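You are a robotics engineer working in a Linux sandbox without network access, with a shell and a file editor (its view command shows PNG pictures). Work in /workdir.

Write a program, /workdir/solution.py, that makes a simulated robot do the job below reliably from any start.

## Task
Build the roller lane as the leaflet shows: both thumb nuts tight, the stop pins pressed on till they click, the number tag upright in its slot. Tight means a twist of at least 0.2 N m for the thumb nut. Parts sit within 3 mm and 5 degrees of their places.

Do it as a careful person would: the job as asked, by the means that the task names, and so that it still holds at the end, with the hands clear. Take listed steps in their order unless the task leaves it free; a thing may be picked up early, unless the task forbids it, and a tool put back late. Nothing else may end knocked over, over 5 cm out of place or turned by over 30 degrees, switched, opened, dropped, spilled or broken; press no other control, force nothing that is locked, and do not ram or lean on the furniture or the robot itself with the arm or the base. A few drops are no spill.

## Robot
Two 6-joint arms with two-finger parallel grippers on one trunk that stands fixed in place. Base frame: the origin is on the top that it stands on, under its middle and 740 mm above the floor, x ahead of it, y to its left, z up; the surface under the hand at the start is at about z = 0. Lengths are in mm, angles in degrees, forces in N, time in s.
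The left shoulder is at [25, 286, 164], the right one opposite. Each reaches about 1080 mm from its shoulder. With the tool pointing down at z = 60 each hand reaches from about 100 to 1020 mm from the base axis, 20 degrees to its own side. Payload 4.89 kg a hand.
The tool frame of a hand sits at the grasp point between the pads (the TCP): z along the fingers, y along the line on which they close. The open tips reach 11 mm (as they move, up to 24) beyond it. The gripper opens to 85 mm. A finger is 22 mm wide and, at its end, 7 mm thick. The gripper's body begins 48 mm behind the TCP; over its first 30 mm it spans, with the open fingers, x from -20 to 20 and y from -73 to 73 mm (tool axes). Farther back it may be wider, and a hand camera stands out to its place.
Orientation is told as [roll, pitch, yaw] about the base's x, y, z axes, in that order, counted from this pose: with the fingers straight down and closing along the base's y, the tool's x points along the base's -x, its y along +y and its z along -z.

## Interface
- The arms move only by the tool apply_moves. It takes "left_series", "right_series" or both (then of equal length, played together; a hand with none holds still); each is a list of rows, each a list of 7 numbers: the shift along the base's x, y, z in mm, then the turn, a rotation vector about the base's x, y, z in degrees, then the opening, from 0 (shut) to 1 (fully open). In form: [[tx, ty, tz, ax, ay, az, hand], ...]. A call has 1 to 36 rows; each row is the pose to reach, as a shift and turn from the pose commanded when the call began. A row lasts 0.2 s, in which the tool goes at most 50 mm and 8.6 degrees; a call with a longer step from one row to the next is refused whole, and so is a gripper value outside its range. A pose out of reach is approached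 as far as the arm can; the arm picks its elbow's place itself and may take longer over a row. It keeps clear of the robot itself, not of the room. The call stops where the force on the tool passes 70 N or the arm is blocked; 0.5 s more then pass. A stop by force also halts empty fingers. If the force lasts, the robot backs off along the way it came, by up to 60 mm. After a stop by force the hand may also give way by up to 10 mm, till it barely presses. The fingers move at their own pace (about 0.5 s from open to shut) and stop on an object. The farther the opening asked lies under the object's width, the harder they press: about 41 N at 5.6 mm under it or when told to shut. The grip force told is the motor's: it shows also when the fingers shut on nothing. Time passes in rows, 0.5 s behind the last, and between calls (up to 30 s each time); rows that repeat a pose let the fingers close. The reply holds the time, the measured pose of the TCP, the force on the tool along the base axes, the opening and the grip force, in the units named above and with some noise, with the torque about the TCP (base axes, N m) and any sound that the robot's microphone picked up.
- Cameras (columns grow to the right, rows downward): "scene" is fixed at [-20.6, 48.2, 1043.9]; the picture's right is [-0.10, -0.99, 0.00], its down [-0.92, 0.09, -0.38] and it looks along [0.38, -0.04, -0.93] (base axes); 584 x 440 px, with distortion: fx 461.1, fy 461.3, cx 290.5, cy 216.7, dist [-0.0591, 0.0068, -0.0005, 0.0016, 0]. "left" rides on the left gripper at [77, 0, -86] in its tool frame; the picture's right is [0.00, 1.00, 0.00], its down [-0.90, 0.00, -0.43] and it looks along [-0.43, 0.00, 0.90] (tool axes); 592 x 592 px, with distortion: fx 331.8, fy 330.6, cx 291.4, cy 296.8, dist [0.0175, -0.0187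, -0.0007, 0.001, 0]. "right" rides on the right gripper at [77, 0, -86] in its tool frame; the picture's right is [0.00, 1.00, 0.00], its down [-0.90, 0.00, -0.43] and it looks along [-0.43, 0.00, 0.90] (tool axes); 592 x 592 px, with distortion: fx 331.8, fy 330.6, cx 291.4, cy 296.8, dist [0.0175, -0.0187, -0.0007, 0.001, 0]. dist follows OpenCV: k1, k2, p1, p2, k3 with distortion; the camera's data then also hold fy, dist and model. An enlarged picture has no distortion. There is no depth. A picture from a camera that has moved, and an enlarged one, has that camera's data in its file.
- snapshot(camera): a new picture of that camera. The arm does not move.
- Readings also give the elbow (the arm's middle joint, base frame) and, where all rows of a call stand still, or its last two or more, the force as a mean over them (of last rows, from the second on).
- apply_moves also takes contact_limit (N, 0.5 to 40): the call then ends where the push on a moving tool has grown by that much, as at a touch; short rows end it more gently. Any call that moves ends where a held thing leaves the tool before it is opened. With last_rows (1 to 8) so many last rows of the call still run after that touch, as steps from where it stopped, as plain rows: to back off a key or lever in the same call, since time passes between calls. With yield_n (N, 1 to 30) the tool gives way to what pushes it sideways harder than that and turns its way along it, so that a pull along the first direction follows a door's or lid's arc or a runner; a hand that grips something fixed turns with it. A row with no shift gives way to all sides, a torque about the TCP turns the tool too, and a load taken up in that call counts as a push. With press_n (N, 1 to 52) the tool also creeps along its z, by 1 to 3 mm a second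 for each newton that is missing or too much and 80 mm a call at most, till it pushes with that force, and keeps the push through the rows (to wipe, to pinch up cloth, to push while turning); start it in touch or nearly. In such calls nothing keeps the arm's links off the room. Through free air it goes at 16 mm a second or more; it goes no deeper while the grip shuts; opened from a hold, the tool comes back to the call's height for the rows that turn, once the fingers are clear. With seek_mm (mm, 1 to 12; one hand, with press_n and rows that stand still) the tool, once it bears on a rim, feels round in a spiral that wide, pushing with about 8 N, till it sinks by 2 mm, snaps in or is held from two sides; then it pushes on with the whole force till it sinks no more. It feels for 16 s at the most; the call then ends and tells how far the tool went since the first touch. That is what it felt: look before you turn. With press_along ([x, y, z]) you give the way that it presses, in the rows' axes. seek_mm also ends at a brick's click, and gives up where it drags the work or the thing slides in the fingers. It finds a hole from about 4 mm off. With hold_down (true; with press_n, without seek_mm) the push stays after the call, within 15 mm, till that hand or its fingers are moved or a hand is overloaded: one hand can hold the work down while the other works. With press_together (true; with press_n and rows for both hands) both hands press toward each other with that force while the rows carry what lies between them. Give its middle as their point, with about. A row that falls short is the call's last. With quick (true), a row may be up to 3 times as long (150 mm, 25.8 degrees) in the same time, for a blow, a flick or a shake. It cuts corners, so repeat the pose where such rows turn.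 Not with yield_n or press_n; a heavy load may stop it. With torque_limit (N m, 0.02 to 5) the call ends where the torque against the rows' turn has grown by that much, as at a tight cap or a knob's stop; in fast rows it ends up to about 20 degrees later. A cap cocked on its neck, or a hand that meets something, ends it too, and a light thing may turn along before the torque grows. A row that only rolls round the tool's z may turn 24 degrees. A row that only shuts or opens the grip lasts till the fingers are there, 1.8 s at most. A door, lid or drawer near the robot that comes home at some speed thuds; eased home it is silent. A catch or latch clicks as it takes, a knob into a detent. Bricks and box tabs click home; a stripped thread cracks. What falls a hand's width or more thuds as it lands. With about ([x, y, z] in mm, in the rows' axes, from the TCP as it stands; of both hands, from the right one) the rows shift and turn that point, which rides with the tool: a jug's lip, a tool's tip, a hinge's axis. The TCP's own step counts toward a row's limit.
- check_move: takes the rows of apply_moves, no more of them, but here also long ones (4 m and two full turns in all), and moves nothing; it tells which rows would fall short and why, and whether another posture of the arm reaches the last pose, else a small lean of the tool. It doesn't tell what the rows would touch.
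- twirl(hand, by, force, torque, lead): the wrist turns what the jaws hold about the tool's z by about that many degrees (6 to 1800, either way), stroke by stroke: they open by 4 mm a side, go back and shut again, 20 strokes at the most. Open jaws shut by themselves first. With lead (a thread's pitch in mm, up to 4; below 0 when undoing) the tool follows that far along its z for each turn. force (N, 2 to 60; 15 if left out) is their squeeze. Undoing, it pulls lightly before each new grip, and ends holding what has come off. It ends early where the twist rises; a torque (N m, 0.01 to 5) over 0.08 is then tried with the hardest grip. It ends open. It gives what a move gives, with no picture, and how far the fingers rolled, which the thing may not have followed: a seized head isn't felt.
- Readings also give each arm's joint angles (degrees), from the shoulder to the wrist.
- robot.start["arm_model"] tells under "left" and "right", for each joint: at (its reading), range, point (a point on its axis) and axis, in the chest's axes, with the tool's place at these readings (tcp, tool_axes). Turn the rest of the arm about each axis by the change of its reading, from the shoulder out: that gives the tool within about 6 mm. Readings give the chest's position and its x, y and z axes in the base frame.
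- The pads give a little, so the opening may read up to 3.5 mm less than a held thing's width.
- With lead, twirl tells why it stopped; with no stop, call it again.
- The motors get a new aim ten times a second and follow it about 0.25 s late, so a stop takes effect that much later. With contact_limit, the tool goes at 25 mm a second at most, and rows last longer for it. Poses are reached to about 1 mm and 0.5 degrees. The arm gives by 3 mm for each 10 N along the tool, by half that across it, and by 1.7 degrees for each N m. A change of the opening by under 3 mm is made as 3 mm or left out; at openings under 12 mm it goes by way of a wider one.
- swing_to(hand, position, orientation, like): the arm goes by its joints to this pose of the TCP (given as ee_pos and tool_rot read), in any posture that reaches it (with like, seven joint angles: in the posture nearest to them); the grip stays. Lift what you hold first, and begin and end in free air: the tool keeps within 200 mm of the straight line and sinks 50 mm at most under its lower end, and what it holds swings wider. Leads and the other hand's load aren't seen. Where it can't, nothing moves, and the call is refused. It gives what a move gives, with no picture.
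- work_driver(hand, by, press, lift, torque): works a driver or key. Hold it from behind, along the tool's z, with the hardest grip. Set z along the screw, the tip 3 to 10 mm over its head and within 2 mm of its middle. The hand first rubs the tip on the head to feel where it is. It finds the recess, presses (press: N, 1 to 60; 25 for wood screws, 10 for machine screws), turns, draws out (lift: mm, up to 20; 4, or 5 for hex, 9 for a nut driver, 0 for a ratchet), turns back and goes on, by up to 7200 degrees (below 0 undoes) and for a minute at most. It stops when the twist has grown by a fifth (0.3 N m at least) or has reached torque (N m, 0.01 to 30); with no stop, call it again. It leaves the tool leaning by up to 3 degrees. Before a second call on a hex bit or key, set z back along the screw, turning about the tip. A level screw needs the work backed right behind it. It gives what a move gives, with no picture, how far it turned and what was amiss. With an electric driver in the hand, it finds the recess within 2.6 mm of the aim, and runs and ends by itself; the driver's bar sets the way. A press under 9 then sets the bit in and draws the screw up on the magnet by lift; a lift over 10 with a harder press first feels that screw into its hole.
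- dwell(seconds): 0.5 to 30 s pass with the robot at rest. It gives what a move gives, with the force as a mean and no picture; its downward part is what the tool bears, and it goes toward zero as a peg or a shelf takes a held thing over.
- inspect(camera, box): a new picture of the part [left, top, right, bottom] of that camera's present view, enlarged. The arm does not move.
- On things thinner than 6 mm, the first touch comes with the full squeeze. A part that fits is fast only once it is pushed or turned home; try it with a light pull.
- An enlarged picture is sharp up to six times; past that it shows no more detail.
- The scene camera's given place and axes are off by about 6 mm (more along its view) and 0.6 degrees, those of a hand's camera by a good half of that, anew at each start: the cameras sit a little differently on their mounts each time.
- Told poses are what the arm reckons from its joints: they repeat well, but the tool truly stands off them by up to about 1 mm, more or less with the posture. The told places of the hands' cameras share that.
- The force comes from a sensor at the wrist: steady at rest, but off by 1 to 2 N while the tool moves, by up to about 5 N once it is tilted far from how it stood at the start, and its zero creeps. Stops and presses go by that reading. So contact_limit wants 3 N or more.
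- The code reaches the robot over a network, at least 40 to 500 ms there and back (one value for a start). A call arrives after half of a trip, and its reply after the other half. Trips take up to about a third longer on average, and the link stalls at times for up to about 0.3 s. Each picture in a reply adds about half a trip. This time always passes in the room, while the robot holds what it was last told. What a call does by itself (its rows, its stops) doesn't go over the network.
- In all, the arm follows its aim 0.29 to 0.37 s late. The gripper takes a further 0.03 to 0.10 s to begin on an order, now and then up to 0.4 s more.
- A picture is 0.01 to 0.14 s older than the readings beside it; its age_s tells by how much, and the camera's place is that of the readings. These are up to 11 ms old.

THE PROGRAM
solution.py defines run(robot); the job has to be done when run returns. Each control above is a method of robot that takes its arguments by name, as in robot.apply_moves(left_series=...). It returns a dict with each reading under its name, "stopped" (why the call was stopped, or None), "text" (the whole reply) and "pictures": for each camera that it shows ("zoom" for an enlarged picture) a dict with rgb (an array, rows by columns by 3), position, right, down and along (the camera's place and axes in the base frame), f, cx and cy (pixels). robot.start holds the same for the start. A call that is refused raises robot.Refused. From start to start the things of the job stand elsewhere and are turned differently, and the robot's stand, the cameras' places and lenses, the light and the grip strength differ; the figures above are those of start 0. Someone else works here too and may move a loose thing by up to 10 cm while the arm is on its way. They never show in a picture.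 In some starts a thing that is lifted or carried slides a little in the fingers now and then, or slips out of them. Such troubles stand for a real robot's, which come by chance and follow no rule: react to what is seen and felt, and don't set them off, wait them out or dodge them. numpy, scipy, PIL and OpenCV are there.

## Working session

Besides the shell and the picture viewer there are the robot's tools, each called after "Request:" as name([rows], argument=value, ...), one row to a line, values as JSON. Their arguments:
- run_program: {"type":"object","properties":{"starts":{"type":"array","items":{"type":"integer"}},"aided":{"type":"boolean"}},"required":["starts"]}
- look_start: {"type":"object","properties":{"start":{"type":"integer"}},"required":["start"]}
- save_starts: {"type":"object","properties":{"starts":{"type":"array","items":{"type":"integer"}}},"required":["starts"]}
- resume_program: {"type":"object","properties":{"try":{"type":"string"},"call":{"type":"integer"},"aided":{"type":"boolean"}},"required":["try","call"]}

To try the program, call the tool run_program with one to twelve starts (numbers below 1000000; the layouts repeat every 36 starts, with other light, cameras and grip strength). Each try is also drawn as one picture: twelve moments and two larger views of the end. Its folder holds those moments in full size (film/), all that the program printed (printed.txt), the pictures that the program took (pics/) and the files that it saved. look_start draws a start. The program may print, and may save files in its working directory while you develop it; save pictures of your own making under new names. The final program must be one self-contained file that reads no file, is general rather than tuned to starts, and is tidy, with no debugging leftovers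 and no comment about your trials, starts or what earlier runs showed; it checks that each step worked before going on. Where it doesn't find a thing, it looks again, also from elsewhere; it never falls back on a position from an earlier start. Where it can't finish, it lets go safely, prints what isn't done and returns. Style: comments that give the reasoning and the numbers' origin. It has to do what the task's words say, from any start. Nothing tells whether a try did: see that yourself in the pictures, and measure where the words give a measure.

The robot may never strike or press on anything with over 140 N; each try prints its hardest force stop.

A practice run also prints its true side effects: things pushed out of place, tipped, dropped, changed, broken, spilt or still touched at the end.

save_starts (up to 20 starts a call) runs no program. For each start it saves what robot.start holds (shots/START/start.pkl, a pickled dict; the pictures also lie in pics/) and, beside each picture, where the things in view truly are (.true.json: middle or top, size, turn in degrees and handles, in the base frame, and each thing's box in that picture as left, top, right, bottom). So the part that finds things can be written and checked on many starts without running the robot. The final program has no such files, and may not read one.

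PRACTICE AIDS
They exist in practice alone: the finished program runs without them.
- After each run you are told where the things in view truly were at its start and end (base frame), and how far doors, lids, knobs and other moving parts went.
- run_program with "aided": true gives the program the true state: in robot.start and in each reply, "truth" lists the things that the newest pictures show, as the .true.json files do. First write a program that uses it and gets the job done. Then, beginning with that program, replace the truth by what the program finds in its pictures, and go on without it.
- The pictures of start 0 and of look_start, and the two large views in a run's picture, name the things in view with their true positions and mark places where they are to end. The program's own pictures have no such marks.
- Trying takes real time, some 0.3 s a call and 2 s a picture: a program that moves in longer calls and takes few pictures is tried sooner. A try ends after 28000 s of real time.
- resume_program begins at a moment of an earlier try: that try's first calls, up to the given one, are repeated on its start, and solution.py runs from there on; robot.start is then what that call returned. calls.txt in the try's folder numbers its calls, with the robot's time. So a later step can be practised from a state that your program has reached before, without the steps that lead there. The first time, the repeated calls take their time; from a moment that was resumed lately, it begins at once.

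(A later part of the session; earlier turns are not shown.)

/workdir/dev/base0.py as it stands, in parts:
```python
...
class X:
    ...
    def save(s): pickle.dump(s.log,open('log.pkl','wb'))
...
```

Request:
run_program(starts=[125,126,127,140,128,129])

```text
start 125: the program ran to its end; ended at 1072 s after 441 calls; force stops 0; side effects: none; picture: runs/042_start125/film.png
truly, at the start (base frame, mm): lane frame middle [201.0, -12.0, 33.0], turned -90.0 degrees; tag reader middle [438.0, 357.0, 8.0], turned -62.0 degrees; lane roller middle [273.0, -277.0, 24.0], turned -108.0 degrees; brake roller middle [221.0, -437.0, 24.0], turned -108.0 degrees; lane roller middle [260.0, -317.0, 24.0], turned -108.0 degrees; lane roller middle [247.0, -357.0, 24.0], turned -108.0 degrees; lane roller middle [234.0, -397.0, 24.0], turned -108.0 degrees; lane roller middle [208.0, -477.0, 24.0], turned -108.0 degrees; guide rail middle [301.0, 28.0, 7.0], turned -89.0 degrees; guide rail middle [355.0, 84.0, 7.0], turned -84.0 degrees; stop bar middle [45.0, 121.0, 6.0], turned 5.0 degrees; number tag middle [180.0, 267.0, 24.0], turned -26.0 degrees; thumb nut middle [299.0, 250.0, 9.0], turned 53.0 degrees; stop pin middle [364.0, 431.0, 11.0], turned -75.0 degrees; thumb nut middle [204.0, 335.0, 9.0], turned -50.0 degrees; stop pin middle [190.0, 209.0, 11.0], turned 25.0 degrees
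truly, at the end (base frame, mm): lane frame middle [200.0, -14.0, 33.0], turned -90.0 degrees; tag reader middle [200.0, -41.0, 15.0], turned 90.0 degrees; lane roller middle [200.0, 74.0, 35.0], turned -90.0 degrees; brake roller middle [201.0, 28.0, 35.0], turned -90.0 degrees; lane roller middle [201.0, -64.0, 35.0], turned -90.0 degrees; lane roller middle [200.0, -156.0, 35.0], turned -90.0 degrees; lane roller middle [200.0, -110.0, 35.0], turned 90.0 degrees; lane roller middle [200.0, -18.0, 35.0], turned -90.0 degrees; guide rail middle [264.0, -41.0, 47.0], turned -90.0 degrees; guide rail middle [136.0, -41.0, 47.0], turned -90.0 degrees; stop bar middle [200.0, 117.0, 36.0], turned -90.0 degrees; number tag middle [200.0, 153.0, 34.0], turned -180.0 degrees; thumb nut middle [136.0, -41.0, 62.0], turned 97.0 degrees; stop pin middle [226.0, 117.0, 53.0], turned -120.0 degrees; thumb nut middle [264.0, -41.0, 62.0], turned -59.0 degrees; stop pin middle [174.0, 117.0, 53.0], turned 30.0 degrees
The lane is built.

start 126: the program ran to its end; ended at 943 s after 394 calls; force stops 0; side effects: none; picture: runs/042_start126/film.png
truly, at the start (base frame, mm): lane frame middle [296.0, 102.0, 33.0], turned -91.0 degrees; tag reader middle [173.0, 121.0, 8.0], turned 73.0 degrees; lane roller middle [414.0, -185.0, 24.0], turned -107.0 degrees; brake roller middle [365.0, -346.0, 24.0], turned -107.0 degrees; lane roller middle [401.0, -225.0, 24.0], turned -107.0 degrees; lane roller middle [389.0, -265.0, 24.0], turned -107.0 degrees; lane roller middle [377.0, -306.0, 24.0], turned -107.0 degrees; lane roller middle [353.0, -386.0, 24.0], turned -107.0 degrees; guide rail middle [415.0, 133.0, 7.0], turned -90.0 degrees; guide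 rail middle [469.0, 112.0, 7.0], turned -90.0 degrees; stop bar middle [276.0, 441.0, 6.0], turned -80.0 degrees; number tag middle [165.0, 320.0, 24.0], turned 13.0 degrees; thumb nut middle [478.0, 334.0, 9.0], turned -118.0 degrees; stop pin middle [289.0, 310.0, 11.0], turned 10.0 degrees; thumb nut middle [242.0, 374.0, 9.0], turned -90.0 degrees; stop pin middle [356.0, 431.0, 11.0], turned 16.0 degrees
truly, at the end (base frame, mm): lane frame middle [295.0, 101.0, 33.0], turned -91.0 degrees; tag reader middle [295.0, 74.0, 15.0], turned 89.0 degrees; lane roller middle [293.0, -41.0, 35.0], turned -91.0 degrees; brake roller middle [297.0, 143.0, 35.0], turned -91.0 degrees; lane roller middle [295.0, 5.0, 35.0], turned -91.0 degrees; lane roller middle [295.0, 51.0, 35.0], turned -91.0 degrees; lane roller middle [296.0, 97.0, 35.0], turned -91.0 degrees; lane roller middle [298.0, 189.0, 35.0], turned -91.0 degrees; guide rail middle [231.0, 76.0, 47.0], turned -91.0 degrees; guide rail middle [359.0, 73.0, 47.0], turned -91.0 degrees; stop bar middle [298.0, 233.0, 36.0], turned 89.0 degrees; number tag middle [299.0, 268.0, 34.0], turned -1.0 degrees; thumb nut middle [231.0, 75.0, 62.0], turned -66.0 degrees; stop pin middle [272.0, 232.0, 53.0], turned 6.0 degrees; thumb nut middle [359.0, 73.0, 62.0], turned -88.0 degrees; stop pin middle [324.0, 231.0, 53.0], turned -30.0 degrees
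The lane is built.

start 127: the program ran to its end; ended at 1050 s after 450 calls; force stops 0; side effects: none; picture: runs/042_start127/film.png
truly, at the start (base frame, mm): lane frame middle [181.0, -9.0, 33.0], turned -88.0 degrees; tag reader middle [355.0, 417.0, 8.0], turned 84.0 degrees; lane roller middle [244.0, -282.0, 24.0], turned -98.0 degrees; brake roller middle [222.0, -448.0, 24.0], turned -98.0 degrees; lane roller middle [239.0, -324.0, 24.0], turned -98.0 degrees; lane roller middle [233.0, -365.0, 24.0], turned -98.0 degrees; lane roller middle [228.0, -407.0, 24.0], turned -98.0 degrees; lane roller middle [217.0, -490.0, 24.0], turned -98.0 degrees; guide rail middle [314.0, -39.0, 7.0], turned -102.0 degrees; guide rail middle [412.0, -25.0, 7.0], turned -104.0 degrees; stop bar middle [190.0, 390.0, 6.0], turned -100.0 degrees; number tag middle [279.0, 237.0, 24.0], turned -28.0 degrees; thumb nut middle [431.0, 309.0, 9.0], turned 156.0 degrees; stop pin middle [330.0, 167.0, 11.0], turned 86.0 degrees; thumb nut middle [105.0, 205.0, 9.0], turned -24.0 degrees; stop pin middle [370.0, 364.0, 11.0], turned -178.0 degrees
truly, at the end (base frame, mm): lane frame middle [181.0, -9.0, 33.0], turned -88.0 degrees; tag reader middle [182.0, -37.0, 15.0], turned 92.0 degrees; lane roller middle [181.0, -14.0, 35.0], turned -88.0 degrees; brake roller middle [179.0, 32.0, 35.0], turned -88.0 degrees; lane roller middle [186.0, -151.0, 35.0], turned -88.0 degrees; lane roller middle [185.0, -106.0, 35.0], turned 92.0 degrees; lane roller middle [182.0, -60.0, 35.0], turned 92.0 degrees; lane roller middle [178.0, 78.0, 35.0], turned 92.0 degrees; guide rail middle [117.0, -39.0, 47.0], turned -88.0 degrees; guide rail middle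 [245.0, -34.0, 47.0], turned -88.0 degrees; stop bar middle [175.0, 121.0, 36.0], turned 92.0 degrees; number tag middle [176.0, 157.0, 34.0], turned -178.0 degrees; thumb nut middle [118.0, -39.0, 62.0], turned -77.0 degrees; stop pin middle [202.0, 122.0, 53.0], turned 85.0 degrees; thumb nut middle [245.0, -35.0, 62.0], turned -20.0 degrees; stop pin middle [150.0, 120.0, 53.0], turned 179.0 degrees
thumb nut: the fingers shut to 0 mm
The lane is built.

start 140: the program ran to its end; ended at 1077 s after 457 calls; force stops 0; side effects: none; picture: runs/042_start140/film.png
truly, at the start (base frame, mm): lane frame middle [238.0, -309.0, 33.0], turned -82.0 degrees; tag reader middle [560.0, 46.0, 8.0], turned 20.0 degrees; lane roller middle [292.0, -578.0, 24.0], turned -114.0 degrees; brake roller middle [224.0, -731.0, 24.0], turned -114.0 degrees; lane roller middle [275.0, -616.0, 24.0], turned -114.0 degrees; lane roller middle [258.0, -654.0, 24.0], turned -114.0 degrees; lane roller middle [241.0, -693.0, 24.0], turned -114.0 degrees; lane roller middle [207.0, -769.0, 24.0], turned -114.0 degrees; guide rail middle [403.0, -352.0, 7.0], turned -88.0 degrees; guide rail middle [444.0, -229.0, 7.0], turned -89.0 degrees; stop bar middle [313.0, -4.0, 6.0], turned 31.0 degrees; number tag middle [386.0, -150.0, 24.0], turned -5.0 degrees; thumb nut middle [413.0, -24.0, 9.0], turned -76.0 degrees; stop pin middle [192.0, 67.0, 11.0], turned 6.0 degrees; thumb nut middle [449.0, 24.0, 9.0], turned -107.0 degrees; stop pin middle [251.0, -52.0, 11.0], turned 35.0 degrees
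truly, at the end (base frame, mm): lane frame middle [238.0, -309.0, 33.0], turned -82.0 degrees; tag reader middle [242.0, -336.0, 15.0], turned -82.0 degrees; lane roller middle [258.0, -450.0, 35.0], turned -82.0 degrees; brake roller middle [231.0, -268.0, 35.0], turned -82.0 degrees; lane roller middle [251.0, -404.0, 35.0], turned -82.0 degrees; lane roller middle [244.0, -359.0, 35.0], turned -82.0 degrees; lane roller middle [238.0, -314.0, 35.0], turned 98.0 degrees; lane roller middle [226.0, -223.0, 35.0], turned -82.0 degrees; guide rail middle [178.0, -345.0, 47.0], turned -82.0 degrees; guide rail middle [305.0, -327.0, 47.0], turned -82.0 degrees; stop bar middle [219.0, -180.0, 36.0], turned 99.0 degrees; number tag middle [214.0, -144.0, 34.0], turned 8.0 degrees; thumb nut middle [305.0, -327.0, 62.0], turned -58.0 degrees; stop pin middle [193.0, -183.0, 53.0], turned -15.0 degrees; thumb nut middle [178.0, -345.0, 62.0], turned 150.0 degrees; stop pin middle [245.0, -176.0, 53.0], turned 29.0 degrees
tag reader: the tag reader isn't where it was
The lane is built.

start 128: the program ran to its end; ended at 964 s after 406 calls; force stops 0; side effects: none; picture: runs/042_start128/film.png
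truly, at the start (base frame, mm): lane frame middle [203.0, -60.0, 33.0], turned -107.0 degrees; tag reader middle [586.0, 225.0, 8.0], turned 96.0 degrees; lane roller middle [329.0, -292.0, 24.0], turned -89.0 degrees; brake roller middle [333.0, -460.0, 24.0], turned -89.0 degrees; lane roller middle [330.0, -334.0, 24.0], turned -89.0 degrees; lane roller middle [331.0, -376.0, 24.0], turned -89.0 degrees; lane roller middle [332.0, -418.0, 24.0], turned -89.0 degrees; lane roller middle [334.0, -502.0, 24.0], turned -89.0 degrees; guide rail middle [397.0, -15.0, 7.0], turned -90.0 degrees; guide rail middle [472.0, -42.0, 7.0], turned 97.0 degrees; stop bar middle [434.0, 277.0, 6.0], turned 174.0 degrees; number tag middle [328.0, 224.0, 24.0], turned -24.0 degrees; thumb nut middle [344.0, 316.0, 9.0], turned -102.0 degrees; stop pin middle [159.0, 166.0, 11.0], turned 142.0 degrees; thumb nut middle [438.0, 155.0, 9.0], turned -150.0 degrees; stop pin middle [201.0, 240.0, 11.0], turned -95.0 degrees
truly, at the end (base frame, mm): lane frame middle [203.0, -60.0, 33.0], turned -107.0 degrees; tag reader middle [195.0, -86.0, 15.0], turned 73.0 degrees; lane roller middle [202.0, -65.0, 35.0], turned -107.0 degrees; brake roller middle [215.0, -21.0, 35.0], turned -107.0 degrees; lane roller middle [189.0, -109.0, 35.0], turned -106.0 degrees; lane roller middle [176.0, -152.0, 35.0], turned -107.0 degrees; lane roller middle [162.0, -197.0, 35.0], turned -107.0 degrees; lane roller middle [228.0, 23.0, 35.0], turned -107.0 degrees; guide rail middle [134.0, -68.0, 47.0], turned -107.0 degrees; guide rail middle [256.0, -105.0, 47.0], turned 73.0 degrees; stop bar middle [240.0, 65.0, 36.0], turned 74.0 degrees; number tag middle [250.0, 100.0, 34.0], turned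 -17.0 degrees; thumb nut middle [256.0, -105.0, 62.0], turned -93.0 degrees; stop pin middle [265.0, 57.0, 53.0], turned 126.0 degrees; thumb nut middle [134.0, -68.0, 62.0], turned -102.0 degrees; stop pin middle [215.0, 72.0, 53.0], turned -99.0 degrees
The lane is built.

start 129: the program ran to its end; ended at 1082 s after 433 calls; force stops 0; side effects: none; picture: runs/042_start129/film.png
truly, at the start (base frame, mm): lane frame middle [248.0, -74.0, 33.0], turned -97.0 degrees; tag reader middle [342.0, 199.0, 8.0], turned -155.0 degrees; lane roller middle [338.0, -330.0, 24.0], turned -99.0 degrees; brake roller middle [313.0, -496.0, 24.0], turned -99.0 degrees; lane roller middle [332.0, -372.0, 24.0], turned -99.0 degrees; lane roller middle [326.0, -413.0, 24.0], turned -99.0 degrees; lane roller middle [319.0, -455.0, 24.0], turned -99.0 degrees; lane roller middle [306.0, -538.0, 24.0], turned -99.0 degrees; guide rail middle [366.0, -70.0, 7.0], turned -91.0 degrees; guide rail middle [403.0, -40.0, 7.0], turned -91.0 degrees; stop bar middle [405.0, 353.0, 6.0], turned -139.0 degrees; number tag middle [153.0, 167.0, 24.0], turned 8.0 degrees; thumb nut middle [328.0, 296.0, 9.0], turned 91.0 degrees; stop pin middle [129.0, 101.0, 11.0], turned -92.0 degrees; stop pin middle [419.0, 144.0, 11.0], turned -43.0 degrees; leaflet middle [561.0, 45.0, 133.0], turned -93.0 degrees
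truly, at the end (base frame, mm): lane frame middle [247.0, -75.0, 33.0], turned -97.0 degrees; tag reader middle [244.0, -102.0, 15.0], turned 83.0 degrees; lane roller middle [241.0, -125.0, 35.0], turned -97.0 degrees; lane roller middle [236.0, -171.0, 35.0], turned -97.0 degrees; lane roller middle [229.0, -216.0, 35.0], turned -97.0 degrees; guide rail middle [181.0, -94.0, 47.0], turned -97.0 degrees; guide rail middle [307.0, -110.0, 47.0], turned -97.0 degrees; stop bar middle [263.0, 54.0, 36.0], turned 84.0 degrees; number tag middle [268.0, 90.0, 34.0], turned -7.0 degrees; thumb nut middle [180.0, -94.0, 62.0], turned 110.0 degrees; stop pin middle [289.0, 51.0, 53.0], turned -113.0 degrees; thumb nut middle [307.0, -111.0, 62.0], turned -45.0 degrees; stop pin middle [238.0, 58.0, 53.0], turned -32.0 degrees
guide rail: the fingers shut to 0 mm
number tag: it slipped out of the fingers
The lane is built.
```

View /workdir/runs/042_start129/film.png

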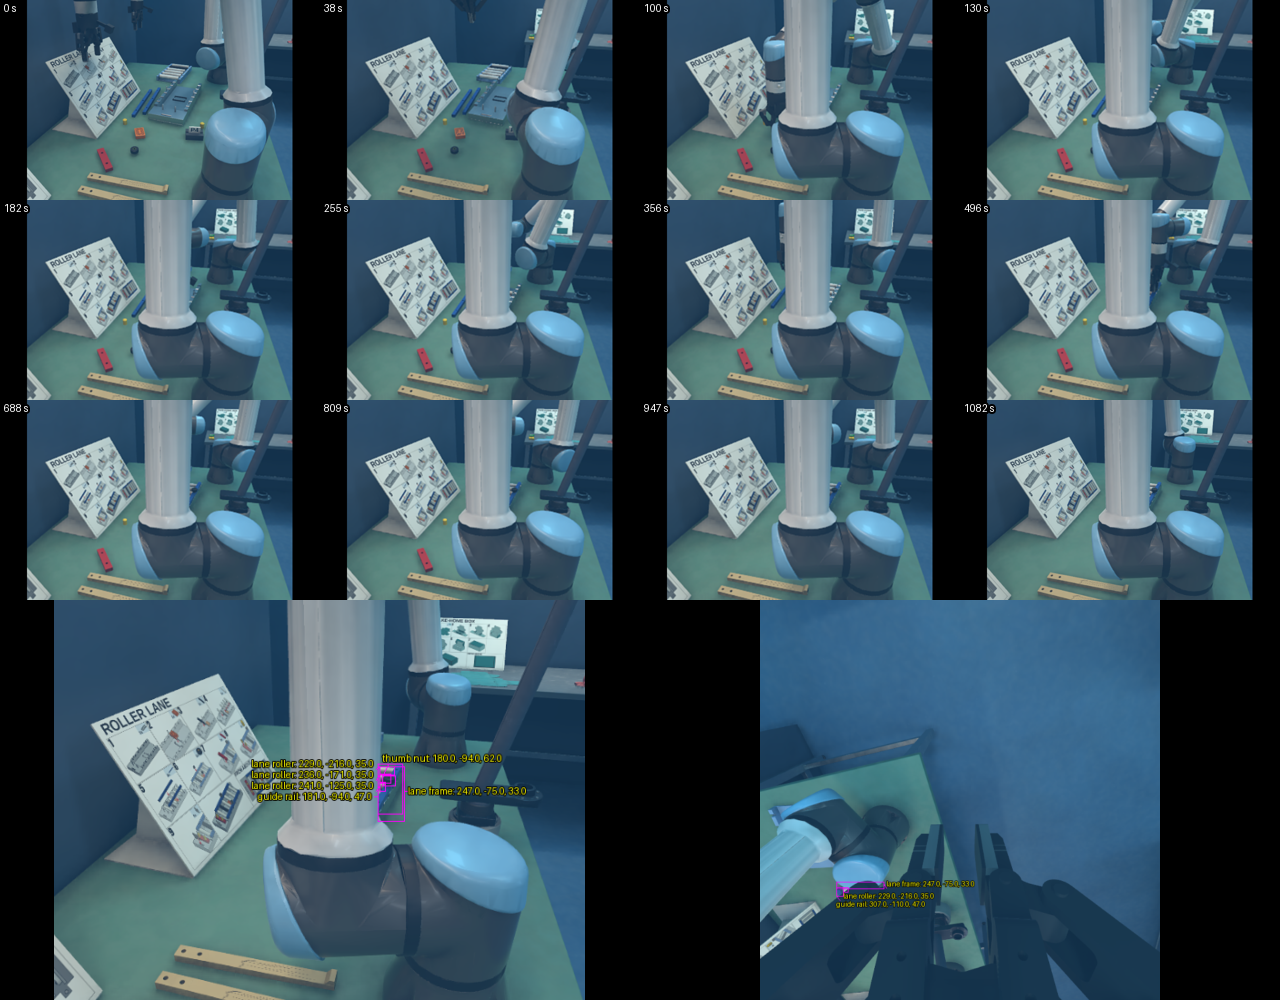

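```bash
cd /workdir && ls runs/042_start129 runs/042_start129/film && ls runs/042_start129/pics | tail -12 && grep -n -i "torque\|twist" runs/042_start129/calls.txt | head -5; head -c 1500 runs/042_start129/calls.txt
```

```text
runs/042_start129:
calls.txt
film
film.png
pics
printed.txt
solution.py

runs/042_start129/film:
00_0s.png
01_38s.png
02_100s.png
03_130s.png
04_182s.png
05_255s.png
06_356s.png
07_496s.png
08_688s.png
09_809s.png
10_947s.png
11_1082s.png
459_right.json
459_right.png
468_right.json
468_right.png
475_right.json
475_right.png
478_right.json
478_right.png
481_right.json
481_right.png
483_right.json
483_right.png
1 2.0 s apply_moves
2 4.0 s apply_moves
3 6.7 s apply_moves
4 10.4 s apply_moves
5 10.7 s snapshot
6 13.5 s apply_moves
7 13.7 s snapshot
8 17.6 s apply_moves
9 17.8 s snapshot
10 21.6 s apply_moves
11 21.8 s snapshot
12 24.3 s apply_moves
13 27.1 s apply_moves
14 27.3 s snapshot
15 32.3 s apply_moves
16 34.6 s apply_moves
17 34.8 s snapshot
18 38.0 s apply_moves
19 38.1 s snapshot
20 63.6 s apply_moves
21 66.9 s apply_moves
22 67.1 s snapshot
23 70.9 s apply_moves
24 71.1 s snapshot
25 73.7 s apply_moves
26 73.9 s snapshot
27 76.8 s apply_moves
28 77.0 s snapshot
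29 80.8 s apply_moves
30 81.0 s snapshot
31 88.2 s apply_moves
32 91.2 s apply_moves
33 91.5 s snapshot
34 93.4 s apply_moves
35 94.8 s apply_moves
36 98.2 s apply_moves
37 100.1 s apply_moves
38 101.3 s apply_moves
39 103.2 s apply_moves
40 107.7 s apply_moves
41 107.9 s snapshot
42 109.5 s apply_moves
43 110.9 s apply_moves
44 113.4 s apply_moves
45 114.7 s apply_moves
46 116.0 s apply_moves
47 118.1 s apply_moves
48 118.3 s snapshot
49 122.0 s apply_moves
50 122.3 s snapshot
51 125.0 s apply_moves
52 126.2 s apply_moves
53 130.4 s apply_moves
54 131.7 s apply_moves
55 132.9 s apply_moves
56 134.7 s apply_moves
57 138.4 s apply_moves
58 138.6 s snapshot
59 140.5 s apply_moves
60 141.9 s apply_moves
61 145.7 s apply_moves
62 147.6 s apply_moves
63 148.8 s apply_moves
64 150.7 s apply_moves
65 150.9 s snapshot
66 155.2 s apply_moves
67 155.4 s snapshot
68 158.0 s apply_moves
69 159.2 s apply_moves
70 163.5 s apply_m
```

```bash
cd /workdir && cat > dev/last.py <<'EOF'
import sys, glob, os
from PIL import Image, ImageDraw
out, runs = sys.argv[1], sys.argv[2:]
n = 3
W = 420
sheet = Image.new("RGB", (W * n, W * len(runs)))
for r, run in enumerate(runs):
    pics = sorted(glob.glob(f"runs/{run}/pics/*.png"), key=lambda p: int(os.path.basename(p).split("_")[0]))[-n:]
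    for c, p in enumerate(pics):
        im = Image.open(p).convert("RGB").resize((W, W), Image.LANCZOS)
        ImageDraw.Draw(im).text((4, 4), run + " " + os.path.basename(p), fill=(255, 255, 0))
        sheet.paste(im, (c * W, r * W))
sheet.save(out)
EOF
python3 dev/last.py tmp/last_129.png 042_start129 042_start140 042_start127
```

```text
(no output)
```

View /workdir/tmp/last_129.png

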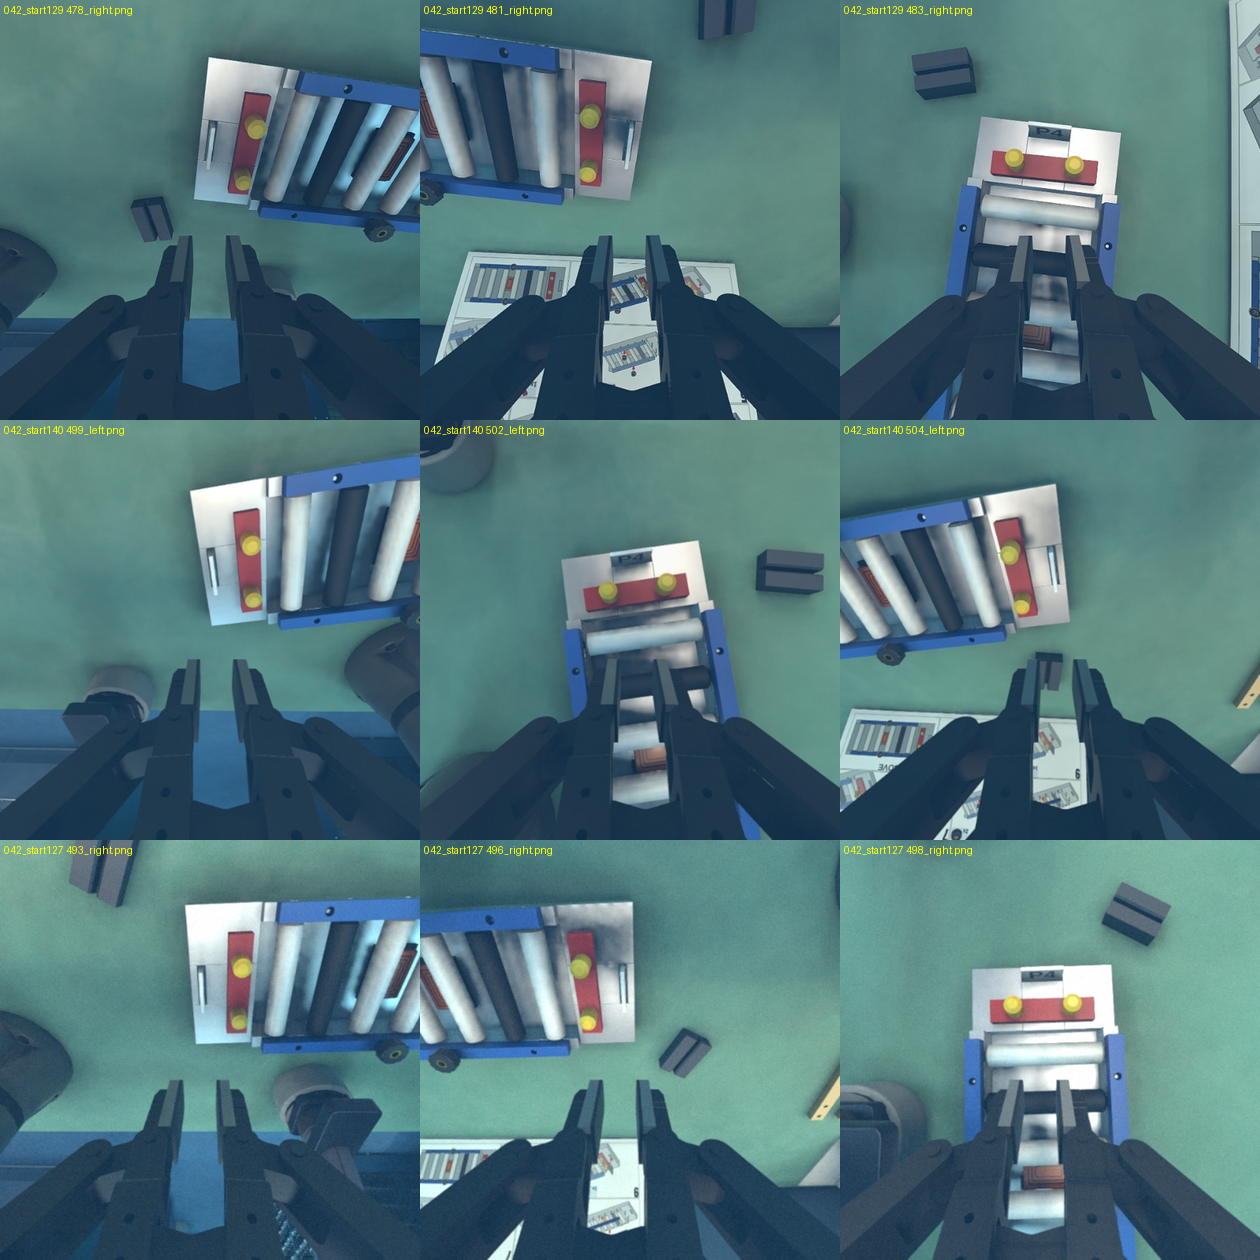

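Request:
run_program(starts=[130,131,132,133,134,135])

```text
start 130: the program ran to its end; ended at 1235 s after 484 calls; force stops 0; side effects: none; picture: runs/043_start130/film.png
truly, at the start (base frame, mm): lane frame middle [314.0, -18.0, 33.0], turned -88.0 degrees; tag reader middle [269.0, 317.0, 8.0], turned 105.0 degrees; lane roller middle [267.0, -296.0, 24.0], turned -89.0 degrees; brake roller middle [271.0, -464.0, 24.0], turned -89.0 degrees; lane roller middle [268.0, -338.0, 24.0], turned -89.0 degrees; lane roller middle [269.0, -380.0, 24.0], turned -89.0 degrees; lane roller middle [270.0, -422.0, 24.0], turned -89.0 degrees; lane roller middle [272.0, -506.0, 24.0], turned -89.0 degrees; guide rail middle [421.0, 7.0, 7.0], turned -89.0 degrees; guide rail middle [485.0, 42.0, 7.0], turned -96.0 degrees; stop bar middle [567.0, 315.0, 6.0], turned 131.0 degrees; number tag middle [389.0, 234.0, 24.0], turned 22.0 degrees; thumb nut middle [476.0, 314.0, 9.0], turned 62.0 degrees; stop pin middle [450.0, 247.0, 11.0], turned -113.0 degrees; thumb nut middle [128.0, 186.0, 9.0], turned -3.0 degrees; stop pin middle [262.0, 379.0, 11.0], turned 76.0 degrees
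truly, at the end (base frame, mm): lane frame middle [305.0, -22.0, 33.0], turned -88.0 degrees; tag reader middle [305.0, -50.0, 15.0], turned 92.0 degrees; lane roller middle [306.0, -27.0, 35.0], turned -88.0 degrees; brake roller middle [304.0, 19.0, 35.0], turned -88.0 degrees; lane roller middle [311.0, -165.0, 35.0], turned 92.0 degrees; lane roller middle [308.0, -119.0, 35.0], turned 92.0 degrees; lane roller middle [307.0, -73.0, 35.0], turned 92.0 degrees; lane roller middle [303.0, 65.0, 35.0], turned -88.0 degrees; guide rail middle [369.0, -48.0, 47.0], turned -88.0 degrees; guide rail middle [242.0, -51.0, 47.0], turned -88.0 degrees; stop bar middle [567.0, 315.0, 6.0], turned 131.0 degrees; number tag middle [389.0, 234.0, 24.0], turned 22.0 degrees; thumb nut middle [344.0, -46.0, 20.0], turned -9.0 degrees; stop pin middle [450.0, 247.0, 11.0], turned -113.0 degrees; thumb nut middle [242.0, -51.0, 62.0], turned 3.0 degrees; stop pin middle [262.0, 379.0, 11.0], turned 76.0 degrees
thumb nut: it has come off the stud
thumb nut: it slipped out of the fingers
Stopped: no grip reaches both the thumb nut and its place
Not done: thumb nut not fitted; stop bar not fitted; stop pin not fitted; stop pin not fitted; number tag not fitted

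start 131: the program ran to its end; ended at 978 s after 407 calls; force stops 0; side effects: none; picture: runs/043_start131/film.png
truly, at the start (base frame, mm): lane frame middle [313.0, -14.0, 33.0], turned -88.0 degrees; tag reader middle [237.0, 233.0, 8.0], turned -122.0 degrees; lane roller middle [320.0, -272.0, 24.0], turned -95.0 degrees; brake roller middle [304.0, -440.0, 24.0], turned -95.0 degrees; lane roller middle [316.0, -314.0, 24.0], turned -95.0 degrees; lane roller middle [312.0, -356.0, 24.0], turned -95.0 degrees; lane roller middle [308.0, -398.0, 24.0], turned -95.0 degrees; lane roller middle [301.0, -481.0, 24.0], turned -95.0 degrees; guide rail middle [416.0, -20.0, 7.0], turned -91.0 degrees; guide rail middle [602.0, -268.0, 7.0], turned -84.0 degrees; stop bar middle [389.0, 258.0, 6.0], turned 14.0 degrees; number tag middle [317.0, 281.0, 24.0], turned -13.0 degrees; thumb nut middle [149.0, 168.0, 9.0], turned 144.0 degrees; stop pin middle [216.0, 408.0, 11.0], turned -107.0 degrees; thumb nut middle [238.0, 340.0, 9.0], turned -32.0 degrees; stop pin middle [446.0, 386.0, 11.0], turned 165.0 degrees
truly, at the end (base frame, mm): lane frame middle [312.0, -14.0, 33.0], turned -88.0 degrees; tag reader middle [314.0, -42.0, 15.0], turned 92.0 degrees; lane roller middle [313.0, -18.0, 35.0], turned -88.0 degrees; brake roller middle [310.0, 27.0, 35.0], turned -88.0 degrees; lane roller middle [310.0, 74.0, 35.0], turned -88.0 degrees; lane roller middle [314.0, -64.0, 35.0], turned -88.0 degrees; guide rail middle [377.0, -40.0, 47.0], turned -88.0 degrees; guide rail middle [250.0, -43.0, 47.0], turned 92.0 degrees; stop bar middle [309.0, 116.0, 36.0], turned -88.0 degrees; number tag middle [308.0, 152.0, 34.0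], turned 2.0 degrees; thumb nut middle [249.0, -43.0, 62.0], turned 152.0 degrees; stop pin middle [335.0, 117.0, 53.0], turned 168.0 degrees; thumb nut middle [377.0, -40.0, 62.0], turned -24.0 degrees; stop pin middle [283.0, 116.0, 53.0], turned 156.0 degrees
guide rail: it has been moved
The lane is built.

start 132: the program ran to its end; ended at 951 s after 407 calls; force stops 0; side effects: none; picture: runs/043_start132/film.png
truly, at the start (base frame, mm): lane frame middle [183.0, 101.0, 33.0], turned 88.0 degrees; tag reader middle [494.0, 506.0, 8.0], turned 93.0 degrees; lane roller middle [296.0, -174.0, 24.0], turned -89.0 degrees; brake roller middle [300.0, -342.0, 24.0], turned -89.0 degrees; lane roller middle [297.0, -216.0, 24.0], turned -89.0 degrees; lane roller middle [298.0, -258.0, 24.0], turned -89.0 degrees; lane roller middle [299.0, -300.0, 24.0], turned -89.0 degrees; lane roller middle [300.0, -384.0, 24.0], turned -89.0 degrees; guide rail middle [360.0, 94.0, 7.0], turned -81.0 degrees; guide rail middle [430.0, 90.0, 7.0], turned -81.0 degrees; stop bar middle [468.0, 312.0, 6.0], turned 16.0 degrees; number tag middle [302.0, 376.0, 24.0], turned 0.0 degrees; thumb nut middle [269.0, 315.0, 9.0], turned -118.0 degrees; stop pin middle [359.0, 274.0, 11.0], turned 105.0 degrees; thumb nut middle [287.0, 444.0, 9.0], turned -128.0 degrees; stop pin middle [395.0, 406.0, 11.0], turned 112.0 degrees
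truly, at the end (base frame, mm): lane frame middle [182.0, 101.0, 33.0], turned 88.0 degrees; tag reader middle [183.0, 128.0, 15.0], turned 88.0 degrees; lane roller middle [183.0, 105.0, 35.0], turned -92.0 degrees; brake roller middle [181.0, 59.0, 35.0], turned -92.0 degrees; lane roller middle [184.0, 151.0, 35.0], turned -92.0 degrees; lane roller middle [186.0, 197.0, 35.0], turned -92.0 degrees; lane roller middle [186.0, 243.0, 35.0], turned 88.0 degrees; lane roller middle [180.0, 13.0, 35.0], turned -92.0 degrees; guide rail middle [247.0, 126.0, 47.0], turned -92.0 degrees; guide rail middle [119.0, 129.0, 47.0], turned -92.0 degrees; stop bar middle [178.0, -30.0, 36.0], turned -91.0 degrees; number tag middle [176.0, -65.0, 34.0], turned -2.0 degrees; thumb nut middle [247.0, 126.0, 62.0], turned -81.0 degrees; stop pin middle [152.0, -29.0, 53.0], turned 103.0 degrees; thumb nut middle [119.0, 130.0, 62.0], turned -78.0 degrees; stop pin middle [204.0, -31.0, 53.0], turned 113.0 degrees
The lane is built.

start 133: the program ran to its end; ended at 1029 s after 428 calls; force stops 0; side effects: none; picture: runs/043_start133/film.png
truly, at the start (base frame, mm): lane frame middle [215.0, -11.0, 33.0], turned -102.0 degrees; tag reader middle [137.0, 232.0, 8.0], turned -15.0 degrees; lane roller middle [218.0, -252.0, 24.0], turned -75.0 degrees; brake roller middle [261.0, -414.0, 24.0], turned -75.0 degrees; lane roller middle [229.0, -292.0, 24.0], turned -75.0 degrees; lane roller middle [239.0, -333.0, 24.0], turned -75.0 degrees; lane roller middle [250.0, -373.0, 24.0], turned -75.0 degrees; lane roller middle [272.0, -455.0, 24.0], turned -75.0 degrees; guide rail middle [370.0, 24.0, 7.0], turned -92.0 degrees; guide rail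 middle [418.0, -5.0, 7.0], turned -87.0 degrees; stop bar middle [390.0, 278.0, 6.0], turned 118.0 degrees; number tag middle [236.0, 246.0, 24.0], turned -26.0 degrees; thumb nut middle [457.0, 396.0, 9.0], turned -27.0 degrees; stop pin middle [305.0, 306.0, 11.0], turned -5.0 degrees; thumb nut middle [354.0, 425.0, 9.0], turned 48.0 degrees; stop pin middle [79.0, 167.0, 11.0], turned -177.0 degrees
truly, at the end (base frame, mm): lane frame middle [214.0, -11.0, 33.0], turned -102.0 degrees; tag reader middle [208.0, -38.0, 15.0], turned -102.0 degrees; lane roller middle [204.0, -60.0, 35.0], turned -102.0 degrees; brake roller middle [223.0, 29.0, 35.0], turned -102.0 degrees; lane roller middle [214.0, -16.0, 35.0], turned 78.0 degrees; lane roller middle [194.0, -105.0, 35.0], turned -102.0 degrees; lane roller middle [184.0, -150.0, 35.0], turned -102.0 degrees; lane roller middle [233.0, 74.0, 35.0], turned -102.0 degrees; guide rail middle [145.0, -25.0, 47.0], turned -102.0 degrees; guide rail middle [270.0, -51.0, 47.0], turned -102.0 degrees; stop bar middle [241.0, 116.0, 36.0], turned 79.0 degrees; number tag middle [249.0, 152.0, 34.0], turned 167.0 degrees; thumb nut middle [271.0, -51.0, 62.0], turned -56.0 degrees; stop pin middle [216.0, 122.0, 53.0], turned -53.0 degrees; thumb nut middle [146.0, -24.0, 62.0], turned 77.0 degrees; stop pin middle [267.0, 111.0, 53.0], turned 161.0 degrees
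guide rail: the fingers didn't get down beside it
The lane is built.

start 134: the program ran to its end; ended at 995 s after 416 calls; force stops 0; side effects: none; picture: runs/043_start134/film.png
truly, at the start (base frame, mm): lane frame middle [251.0, 38.0, 33.0], turned -90.0 degrees; tag reader middle [263.0, 415.0, 8.0], turned 29.0 degrees; lane roller middle [223.0, -237.0, 24.0], turned -82.0 degrees; brake roller middle [247.0, -404.0, 24.0], turned -82.0 degrees; lane roller middle [229.0, -279.0, 24.0], turned -82.0 degrees; lane roller middle [235.0, -320.0, 24.0], turned -82.0 degrees; lane roller middle [241.0, -362.0, 24.0], turned -82.0 degrees; lane roller middle [252.0, -445.0, 24.0], turned -82.0 degrees; guide rail middle [370.0, -11.0, 7.0], turned 94.0 degrees; guide rail middle [411.0, 30.0, 7.0], turned -89.0 degrees; stop bar middle [537.0, 361.0, 6.0], turned 68.0 degrees; number tag middle [155.0, 294.0, 24.0], turned -3.0 degrees; thumb nut middle [317.0, 271.0, 9.0], turned -95.0 degrees; stop pin middle [246.0, 274.0, 11.0], turned 66.0 degrees; stop pin middle [399.0, 402.0, 11.0], turned 125.0 degrees; leaflet middle [545.0, 36.0, 133.0], turned -88.0 degrees
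truly, at the end (base frame, mm): lane frame middle [251.0, 37.0, 33.0], turned -90.0 degrees; tag reader middle [251.0, 10.0, 15.0], turned -90.0 degrees; lane roller middle [251.0, 33.0, 35.0], turned -90.0 degrees; brake roller middle [250.0, 78.0, 35.0], turned -90.0 degrees; lane roller middle [251.0, -13.0, 35.0], turned -90.0 degrees; lane roller middle [251.0, -59.0, 35.0], turned 90.0 degrees; lane roller middle [251.0, -105.0, 35.0], turned 90.0 degrees; lane roller middle [251.0, 124.0, 35.0], turned -90.0 degrees; guide rail middle [314.0, 10.0, 47.0], turned 90.0 degrees; guide rail middle [187.0, 10.0, 47.0], turned -90.0 degrees; stop bar middle [250.0, 168.0, 36.0], turned 91.0 degrees; number tag middle [251.0, 204.0, 34.0], turned -180.0 degrees; thumb nut middle [187.0, 10.0, 62.0], turned -63.0 degrees; stop pin middle [277.0, 168.0, 53.0], turned 68.0 degrees; thumb nut middle [315.0, 10.0, 62.0], turned 76.0 degrees; stop pin middle [225.0, 168.0, 53.0], turned 126.0 degrees
The lane is built.

start 135: the program ran to its end; ended at 1551 s after 547 calls; force stops 0; side effects: none; picture: runs/043_start135/film.png
truly, at the start (base frame, mm): lane frame middle [217.0, 72.0, 33.0], turned 94.0 degrees; tag reader middle [198.0, 469.0, 8.0], turned 89.0 degrees; lane roller middle [293.0, -167.0, 24.0], turned -104.0 degrees; brake roller middle [254.0, -330.0, 24.0], turned -104.0 degrees; lane roller middle [283.0, -207.0, 24.0], turned -104.0 degrees; lane roller middle [273.0, -248.0, 24.0], turned -104.0 degrees; lane roller middle [263.0, -289.0, 24.0], turned -104.0 degrees; lane roller middle [244.0, -371.0, 24.0], turned -104.0 degrees; guide rail middle [338.0, 26.0, 7.0], turned -90.0 degrees; guide rail middle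 [429.0, 36.0, 7.0], turned -93.0 degrees; stop bar middle [376.0, 309.0, 6.0], turned 46.0 degrees; number tag middle [238.0, 312.0, 24.0], turned -2.0 degrees; thumb nut middle [162.0, 323.0, 9.0], turned 8.0 degrees; stop pin middle [372.0, 124.0, 11.0], turned 38.0 degrees; thumb nut middle [297.0, 444.0, 9.0], turned -102.0 degrees; stop pin middle [360.0, 237.0, 11.0], turned 83.0 degrees
truly, at the end (base frame, mm): lane frame middle [195.0, 61.0, 33.0], turned 102.0 degrees; tag reader middle [190.0, 87.0, 15.0], turned -78.0 degrees; lane roller middle [195.0, 65.0, 35.0], turned -78.0 degrees; brake roller middle [204.0, 20.0, 35.0], turned -78.0 degrees; lane roller middle [184.0, 110.0, 35.0], turned -78.0 degrees; lane roller middle [176.0, 155.0, 35.0], turned -78.0 degrees; lane roller middle [167.0, 200.0, 35.0], turned -78.0 degrees; lane roller middle [213.0, -25.0, 35.0], turned 102.0 degrees; guide rail middle [252.0, 100.0, 47.0], turned -78.0 degrees; guide rail middle [127.0, 74.0, 47.0], turned -78.0 degrees; stop bar middle [376.0, 309.0, 6.0], turned 46.0 degrees; number tag middle [238.0, 312.0, 24.0], turned -2.0 degrees; thumb nut middle [126.0, 74.0, 62.0], turned -6.0 degrees; stop pin middle [372.0, 124.0, 11.0], turned 38.0 degrees; thumb nut middle [252.0, 101.0, 62.0], turned -65.0 degrees; stop pin middle [360.0, 237.0, 11.0], turned 83.0 degrees
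thumb nut: it slipped out of the fingers
thumb nut: it slipped out of the fingers
thumb nut: it slipped out of the fingers
thumb nut: it slipped out of the fingers
thumb nut: it slipped out of the fingers
Stopped: no grip reaches both the thumb nut and its place
Not done: thumb nut not fitted; stop bar not fitted; stop pin not fitted; stop pin not fitted; number tag not fitted
```

```bash
cd /workdir && cat dev/hooks.py dev/tail.py dev/nt.sh; ls runs/043_start130/pics | sed 's/\.json//;s/\.png//' | sort -nu | tail -70 | tr '\n' ' '; echo; ls runs/043_start135/pics | sed 's/\.json//;s/\.png//' | sort -nu | tail -90 | tr '\n' ' '
```

```text
_wrap(Eyes,'survey',lambda s,r:([int(a.parked[0]) for a in s.arms],s.room.wall,'cpu %.0f'%(time.process_time()-_T0)))
_wrap(Eyes,'calibrate',lambda s,r:(s.arm.name,_six(s.arm.mount_error),s.arm.table,_err('frame',s.frame.at,FRAME),[round(p['fits'][-1][2],2) for p in _LOG[-5:]]))
_wrap(Eyes,'locate',lambda s,r,v,t:('#%d'%v.log['i'],t.kind.name,_fits(v),_err(t.kind.name,t.at,t.shape)))
_wrap(Eyes,'locate_frame',lambda s,r,v:(_fits(v,2),s.frame.at[:3,3],yaw_of(s.frame.at)))
_wrap(Eyes,'in_hand',lambda s,r,v,t:('#%d'%v.log['i'],_fits(v),_six(s.arm.grip.tool@s.arm.held),_err(t.kind.name,t.at,t.shape)))

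_wrap(Job,'choose',lambda s,r,kind,place:('=====',kind.name,r.arm.name,'cost',r.cost,'tilt',round(angle_between((r.start@r.grip.tool)[:3,2],-EZ)),r.stroke or '','' if r.final else 'TABLE %s'%r.end[:3,3]))
_wrap(Job,'approach',lambda s,r,plan:None if norm((inv(plan.thing.at@plan.grip.tool)@r)[:3,3])<.1 and s.arm.asked==plan.grip.opening else ('CLOSE',(inv(plan.thing.at@plan.grip.tool)@r)[1,3],s.arm.asked,s.planner.leeway(plan.thing,plan.grip)[0]))
_wrap(Job,'drag',lambda s,r,plan:(plan.end[:3,3]-plan.start[:3,3],))
_wrap(Job,'lower',lambda s,r,T,*a:('proud',r,'off',(s.arm.at-T)[:2,3],'deg',gap(s.arm.at,T)[1],'touch %.0fN'%s.arm.force[2] if s.arm.stopped else ''))
_wrap(Job,'pick',lambda s,r,plan:('opening',plan.arm.opening,'grip',s.robot.last[plan.arm.name+'_gripper_force']))
_wrap(Job,'press_on',lambda s,r:(r,s.arm.heard,s.arm.force))
_wrap(Job,'screw_on',lambda s,r,*a:(r,'z',(s.arm.at@s.arm.held)[2,3]))
_wrap(Job,'set_down',lambda s,r,end:(end[:3,3],))
_wrap(Job,'put',lambda s,r,place,stroke:('#%d'%_LOG[-1]['i'],[(round(f[2],2),_six(inv(s.frame.at@place)@f[1])[[0,1,2,5]].round(1)) for f in _LOG[-1]['fits'][-2:]]))
_run=run
def run(robot):
    try: _run(_Rb(robot))
    except Exception: _say(traceback.format_exc()); print(traceback.format_exc().strip().split('\n')[-1])
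    finally:
        _say('cpu',time.process_time()-_T0)
        for p in _LOG: p['rgb']=cv2.imencode('.jpg',p['rgb'],[cv2.IMWRITE_JPEG_QUALITY,98,cv2.IMWRITE_JPEG_SAMPLING_FACTOR,cv2.IMWRITE_JPEG_SAMPLING_FACTOR_444])[1]
        pickle.dump(_LOG,open('log.pkl','wb'))
_bp=Finder.best_pose
def best_pose(self,views,thing,place):
    t0=time.process_time(); q,T=_bp(self,views,thing,place)
    views[-1].log['exam']=dict(n=len(views),thing=self.things.index(thing),place=place,q=q,T=T,carriers=[t.carrier and self.things.index(t.carrier) for t in self.things])
    tr=[t for v in views for t in (v.log['truth'] or []) if t['name']==thing.kind.name and all(norm(o.middle-t['centre'])>5 for o in self.things if o is not thing)]
    _note(self,'EXAM #%d'%views[-1].log['i'],thing.kind.name,'q',q,*([] if T is None else [apply(T,thing.shape.middle).round(1),T[2,:3]]),'cpu %.0f'%(time.process_time()-t0),*[(t['centre'],t['tilt'],t['yaw']) for t in tr[:1]])
    return q,T
Finder.best_pose=best_pose
_send=Arm.send
def send(self,poses,opening=None,**limits):
    ok=_send(self,poses,opening,**limits)
    if not ok and not self.stopped and not limits:
        _say('   SHORT call',self.robot.n,self.name,'rows',len(poses),'gap',np.round(gap(self.at,poses[-1]),1),'q',self.q,'goal q',self.joints(poses[-1])[0],self.robot.last['text'].split('chest axes')[1][60:].replace('\n',' | ')[:300])
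    return ok
Arm.send=send


# ---- development only ----
import pickle, time, os, traceback
_LOG=[]; _T0=time.process_time(); _TR={}
np.set_printoptions(precision=2,suppress=True,linewidth=200)
def _say(*a):
    open('notes.txt','a').write(' '.join(str(round(float(x),2)) if isinstance(x,(float,np.floating)) else str(x) for x in a)+'\n')
class _Rb:
    def __init__(s,r): s._r=r; s.start=r.start; s.n=0; s.clock=0; s.last=None
    def __getattr__(s,k):
        f=getattr(s._r,k)
        if not callable(f): return f
        if k=='Refused': return f
        def g(**kw):
            r=f(**kw); s.n+=1; s.last=r; s.clock=r.get('clock',s.clock)
            if r.get('stopped') and k=='apply_moves' and 'changed by as much' not in r['stopped']: _say('   STOP call',s.n,r['stopped'][:90],r['left_ee_pos' if 'left_series' in kw else 'right_ee_pos'])
            if 'seek_mm' in kw: _say('   SEEK call',s.n,[l for l in r['text'].split('\n') if 'felt' in l or 'seek' in l or 'sank' in l or 'touch' in l][:2])
            if 'leant' in r.get('text',''): _say('   LEANT call',s.n,[l for l in r['text'].split('\n') if 'leant' in l])
            if r.get('heard'): _say('   HEARD call',s.n,r['heard'])
            return r
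        return g
def _note(self,*a,**k): _say('  [%d %.0fs]'%(self.robot.n,self.robot.clock),*a,*[f'{x}={np.round(v,2) if isinstance(v,(float,np.ndarray,np.floating)) else v}' for x,v in k.items()])
_look=Eyes.look
def look(self,arm,*a,**k):
    v=_look(self,arm,*a,**k); r=self.robot.last
    p=dict(r['pictures'][arm.name]); p.update(hand=arm.name,tool=arm.at,q=[x.q for x in self.arms],opening=arm.opening,truth=r.get('truth'),mount=arm.mount_error,mat=arm.mat,table0=arm.table,
        things=[(t.kind.name,t.at.copy(),t.placed) for t in self.things],lost=[k for k,t in enumerate(self.things) if t.lost],held=[k for k,t in enumerate(self.things) if t is arm.thing],n=self.robot.n,fits=[],tag=traceback.extract_stack()[-2].name)
    v.log=p; p['i']=len(_LOG); _LOG.append(p); return v
Eyes.look=look
_SH={id(k.shape):k.name for k in (LANE,ROLLER_TRAY,HOLDER,READER,ROLLER,RAIL,NUT,BAR,PIN,TAG)}
_fit=fit
def fit(views,shape,T,*a,**k):
    R,q=_fit(views,shape,T,*a,**k)
    if len(views)==1:
        v=views[0]; v.log['fits'].append((_SH.get(id(shape)),R,q,v.visible_edges(shape,R)[1]))
    return R,q
def _wrap(cls,name,show):
    f=getattr(cls,name)
    def g(self,*a,**k):
        try: r=f(self,*a,**k)
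        except Trouble as e: _note(self,name,'TROUBLE',e); raise
        try: o=show(self,r,*a,**k)
        except Exception as e: o=('show failed',repr(e))
        if o is not None: _note(self,name,*o)
        return r
    setattr(cls,name,g)
def _six(T): return np.r_[T[:3,3],rotvec(T)]
def _err(name,T,shape):
    tr=[t for t in (_LOG[-1]['truth'] or []) if t['name'].endswith(name.split()[-1])]
    c=apply(T,(shape.low+shape.high)/2)
    if not tr: return ''
    t=min(tr,key=lambda t:norm(c-t['centre'])); return 'err %s'%(c-t['centre']).round(1)
def _fits(v,n=3): return [round(f[2],2) for f in v.log['fits'][-n:]]
#!/bin/sh
# nt.sh run pattern [before] [after]
grep -v "locate_frame\|STOP.*sank" runs/$1/notes.txt | sed "s/, 'stopped in row 3 (right hand): /  /; s/, 'stopped in row 3 (left hand): /  /; s/; the commanded pose.*//; s/the \(right\|left\) tool went since the first touch//" | grep -B${3:-3} -A${4:-3} "$2" | cut -c1-210
333_left 338_right 341_right 343_right 352_left 354_left 356_left 358_left 360_left 363_left 365_left 367_left 370_left 372_left 374_left 378_left 380_left 383_left 387_left 389_left 391_left 394_left 396_left 398_left 402_left 404_left 407_left 409_left 417_left 419_left 423_left 426_left 428_left 430_left 432_left 436_right 439_right 442_right 449_left 451_left 453_left 455_left 457_left 461_left 465_left 467_left 470_left 473_left 475_left 478_left 481_left 483_left 485_left 488_left 490_left 494_left 497_left 499_left 501_left 503_left 507_right 510_right 512_right 519_left 522_left 524_left 528_right 530_right 532_right 535_right 
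101_left 109_left 112_left 121_left 129_left 131_left 140_left 148_left 150_left 159_left 167_left 169_left 178_left 186_left 188_left 197_left 204_left 207_left 215_left 223_left 230_right 232_right 234_right 236_right 238_right 242_right 250_right 319_right 321_right 329_right 394_right 396_right 398_right 400_right 403_right 412_right 414_right 416_right 419_right 428_right 431_right 433_right 436_right 444_right 446_right 450_right 457_left 459_left 461_left 463_left 469_right 472_right 474_right 481_left 483_left 485_left 491_right 494_right 496_right 500_right 505_right 507_right 510_right 512_right 514_right 517_right 520_right 522_right 524_right 534_right 536_right 538_right 541_right 551_right 553_right 555_right 562_left 565_left 567_left 569_left 574_right 577_right 579_right 585_left 588_left 590_left 595_right 597_right 599_right 602_right 
```

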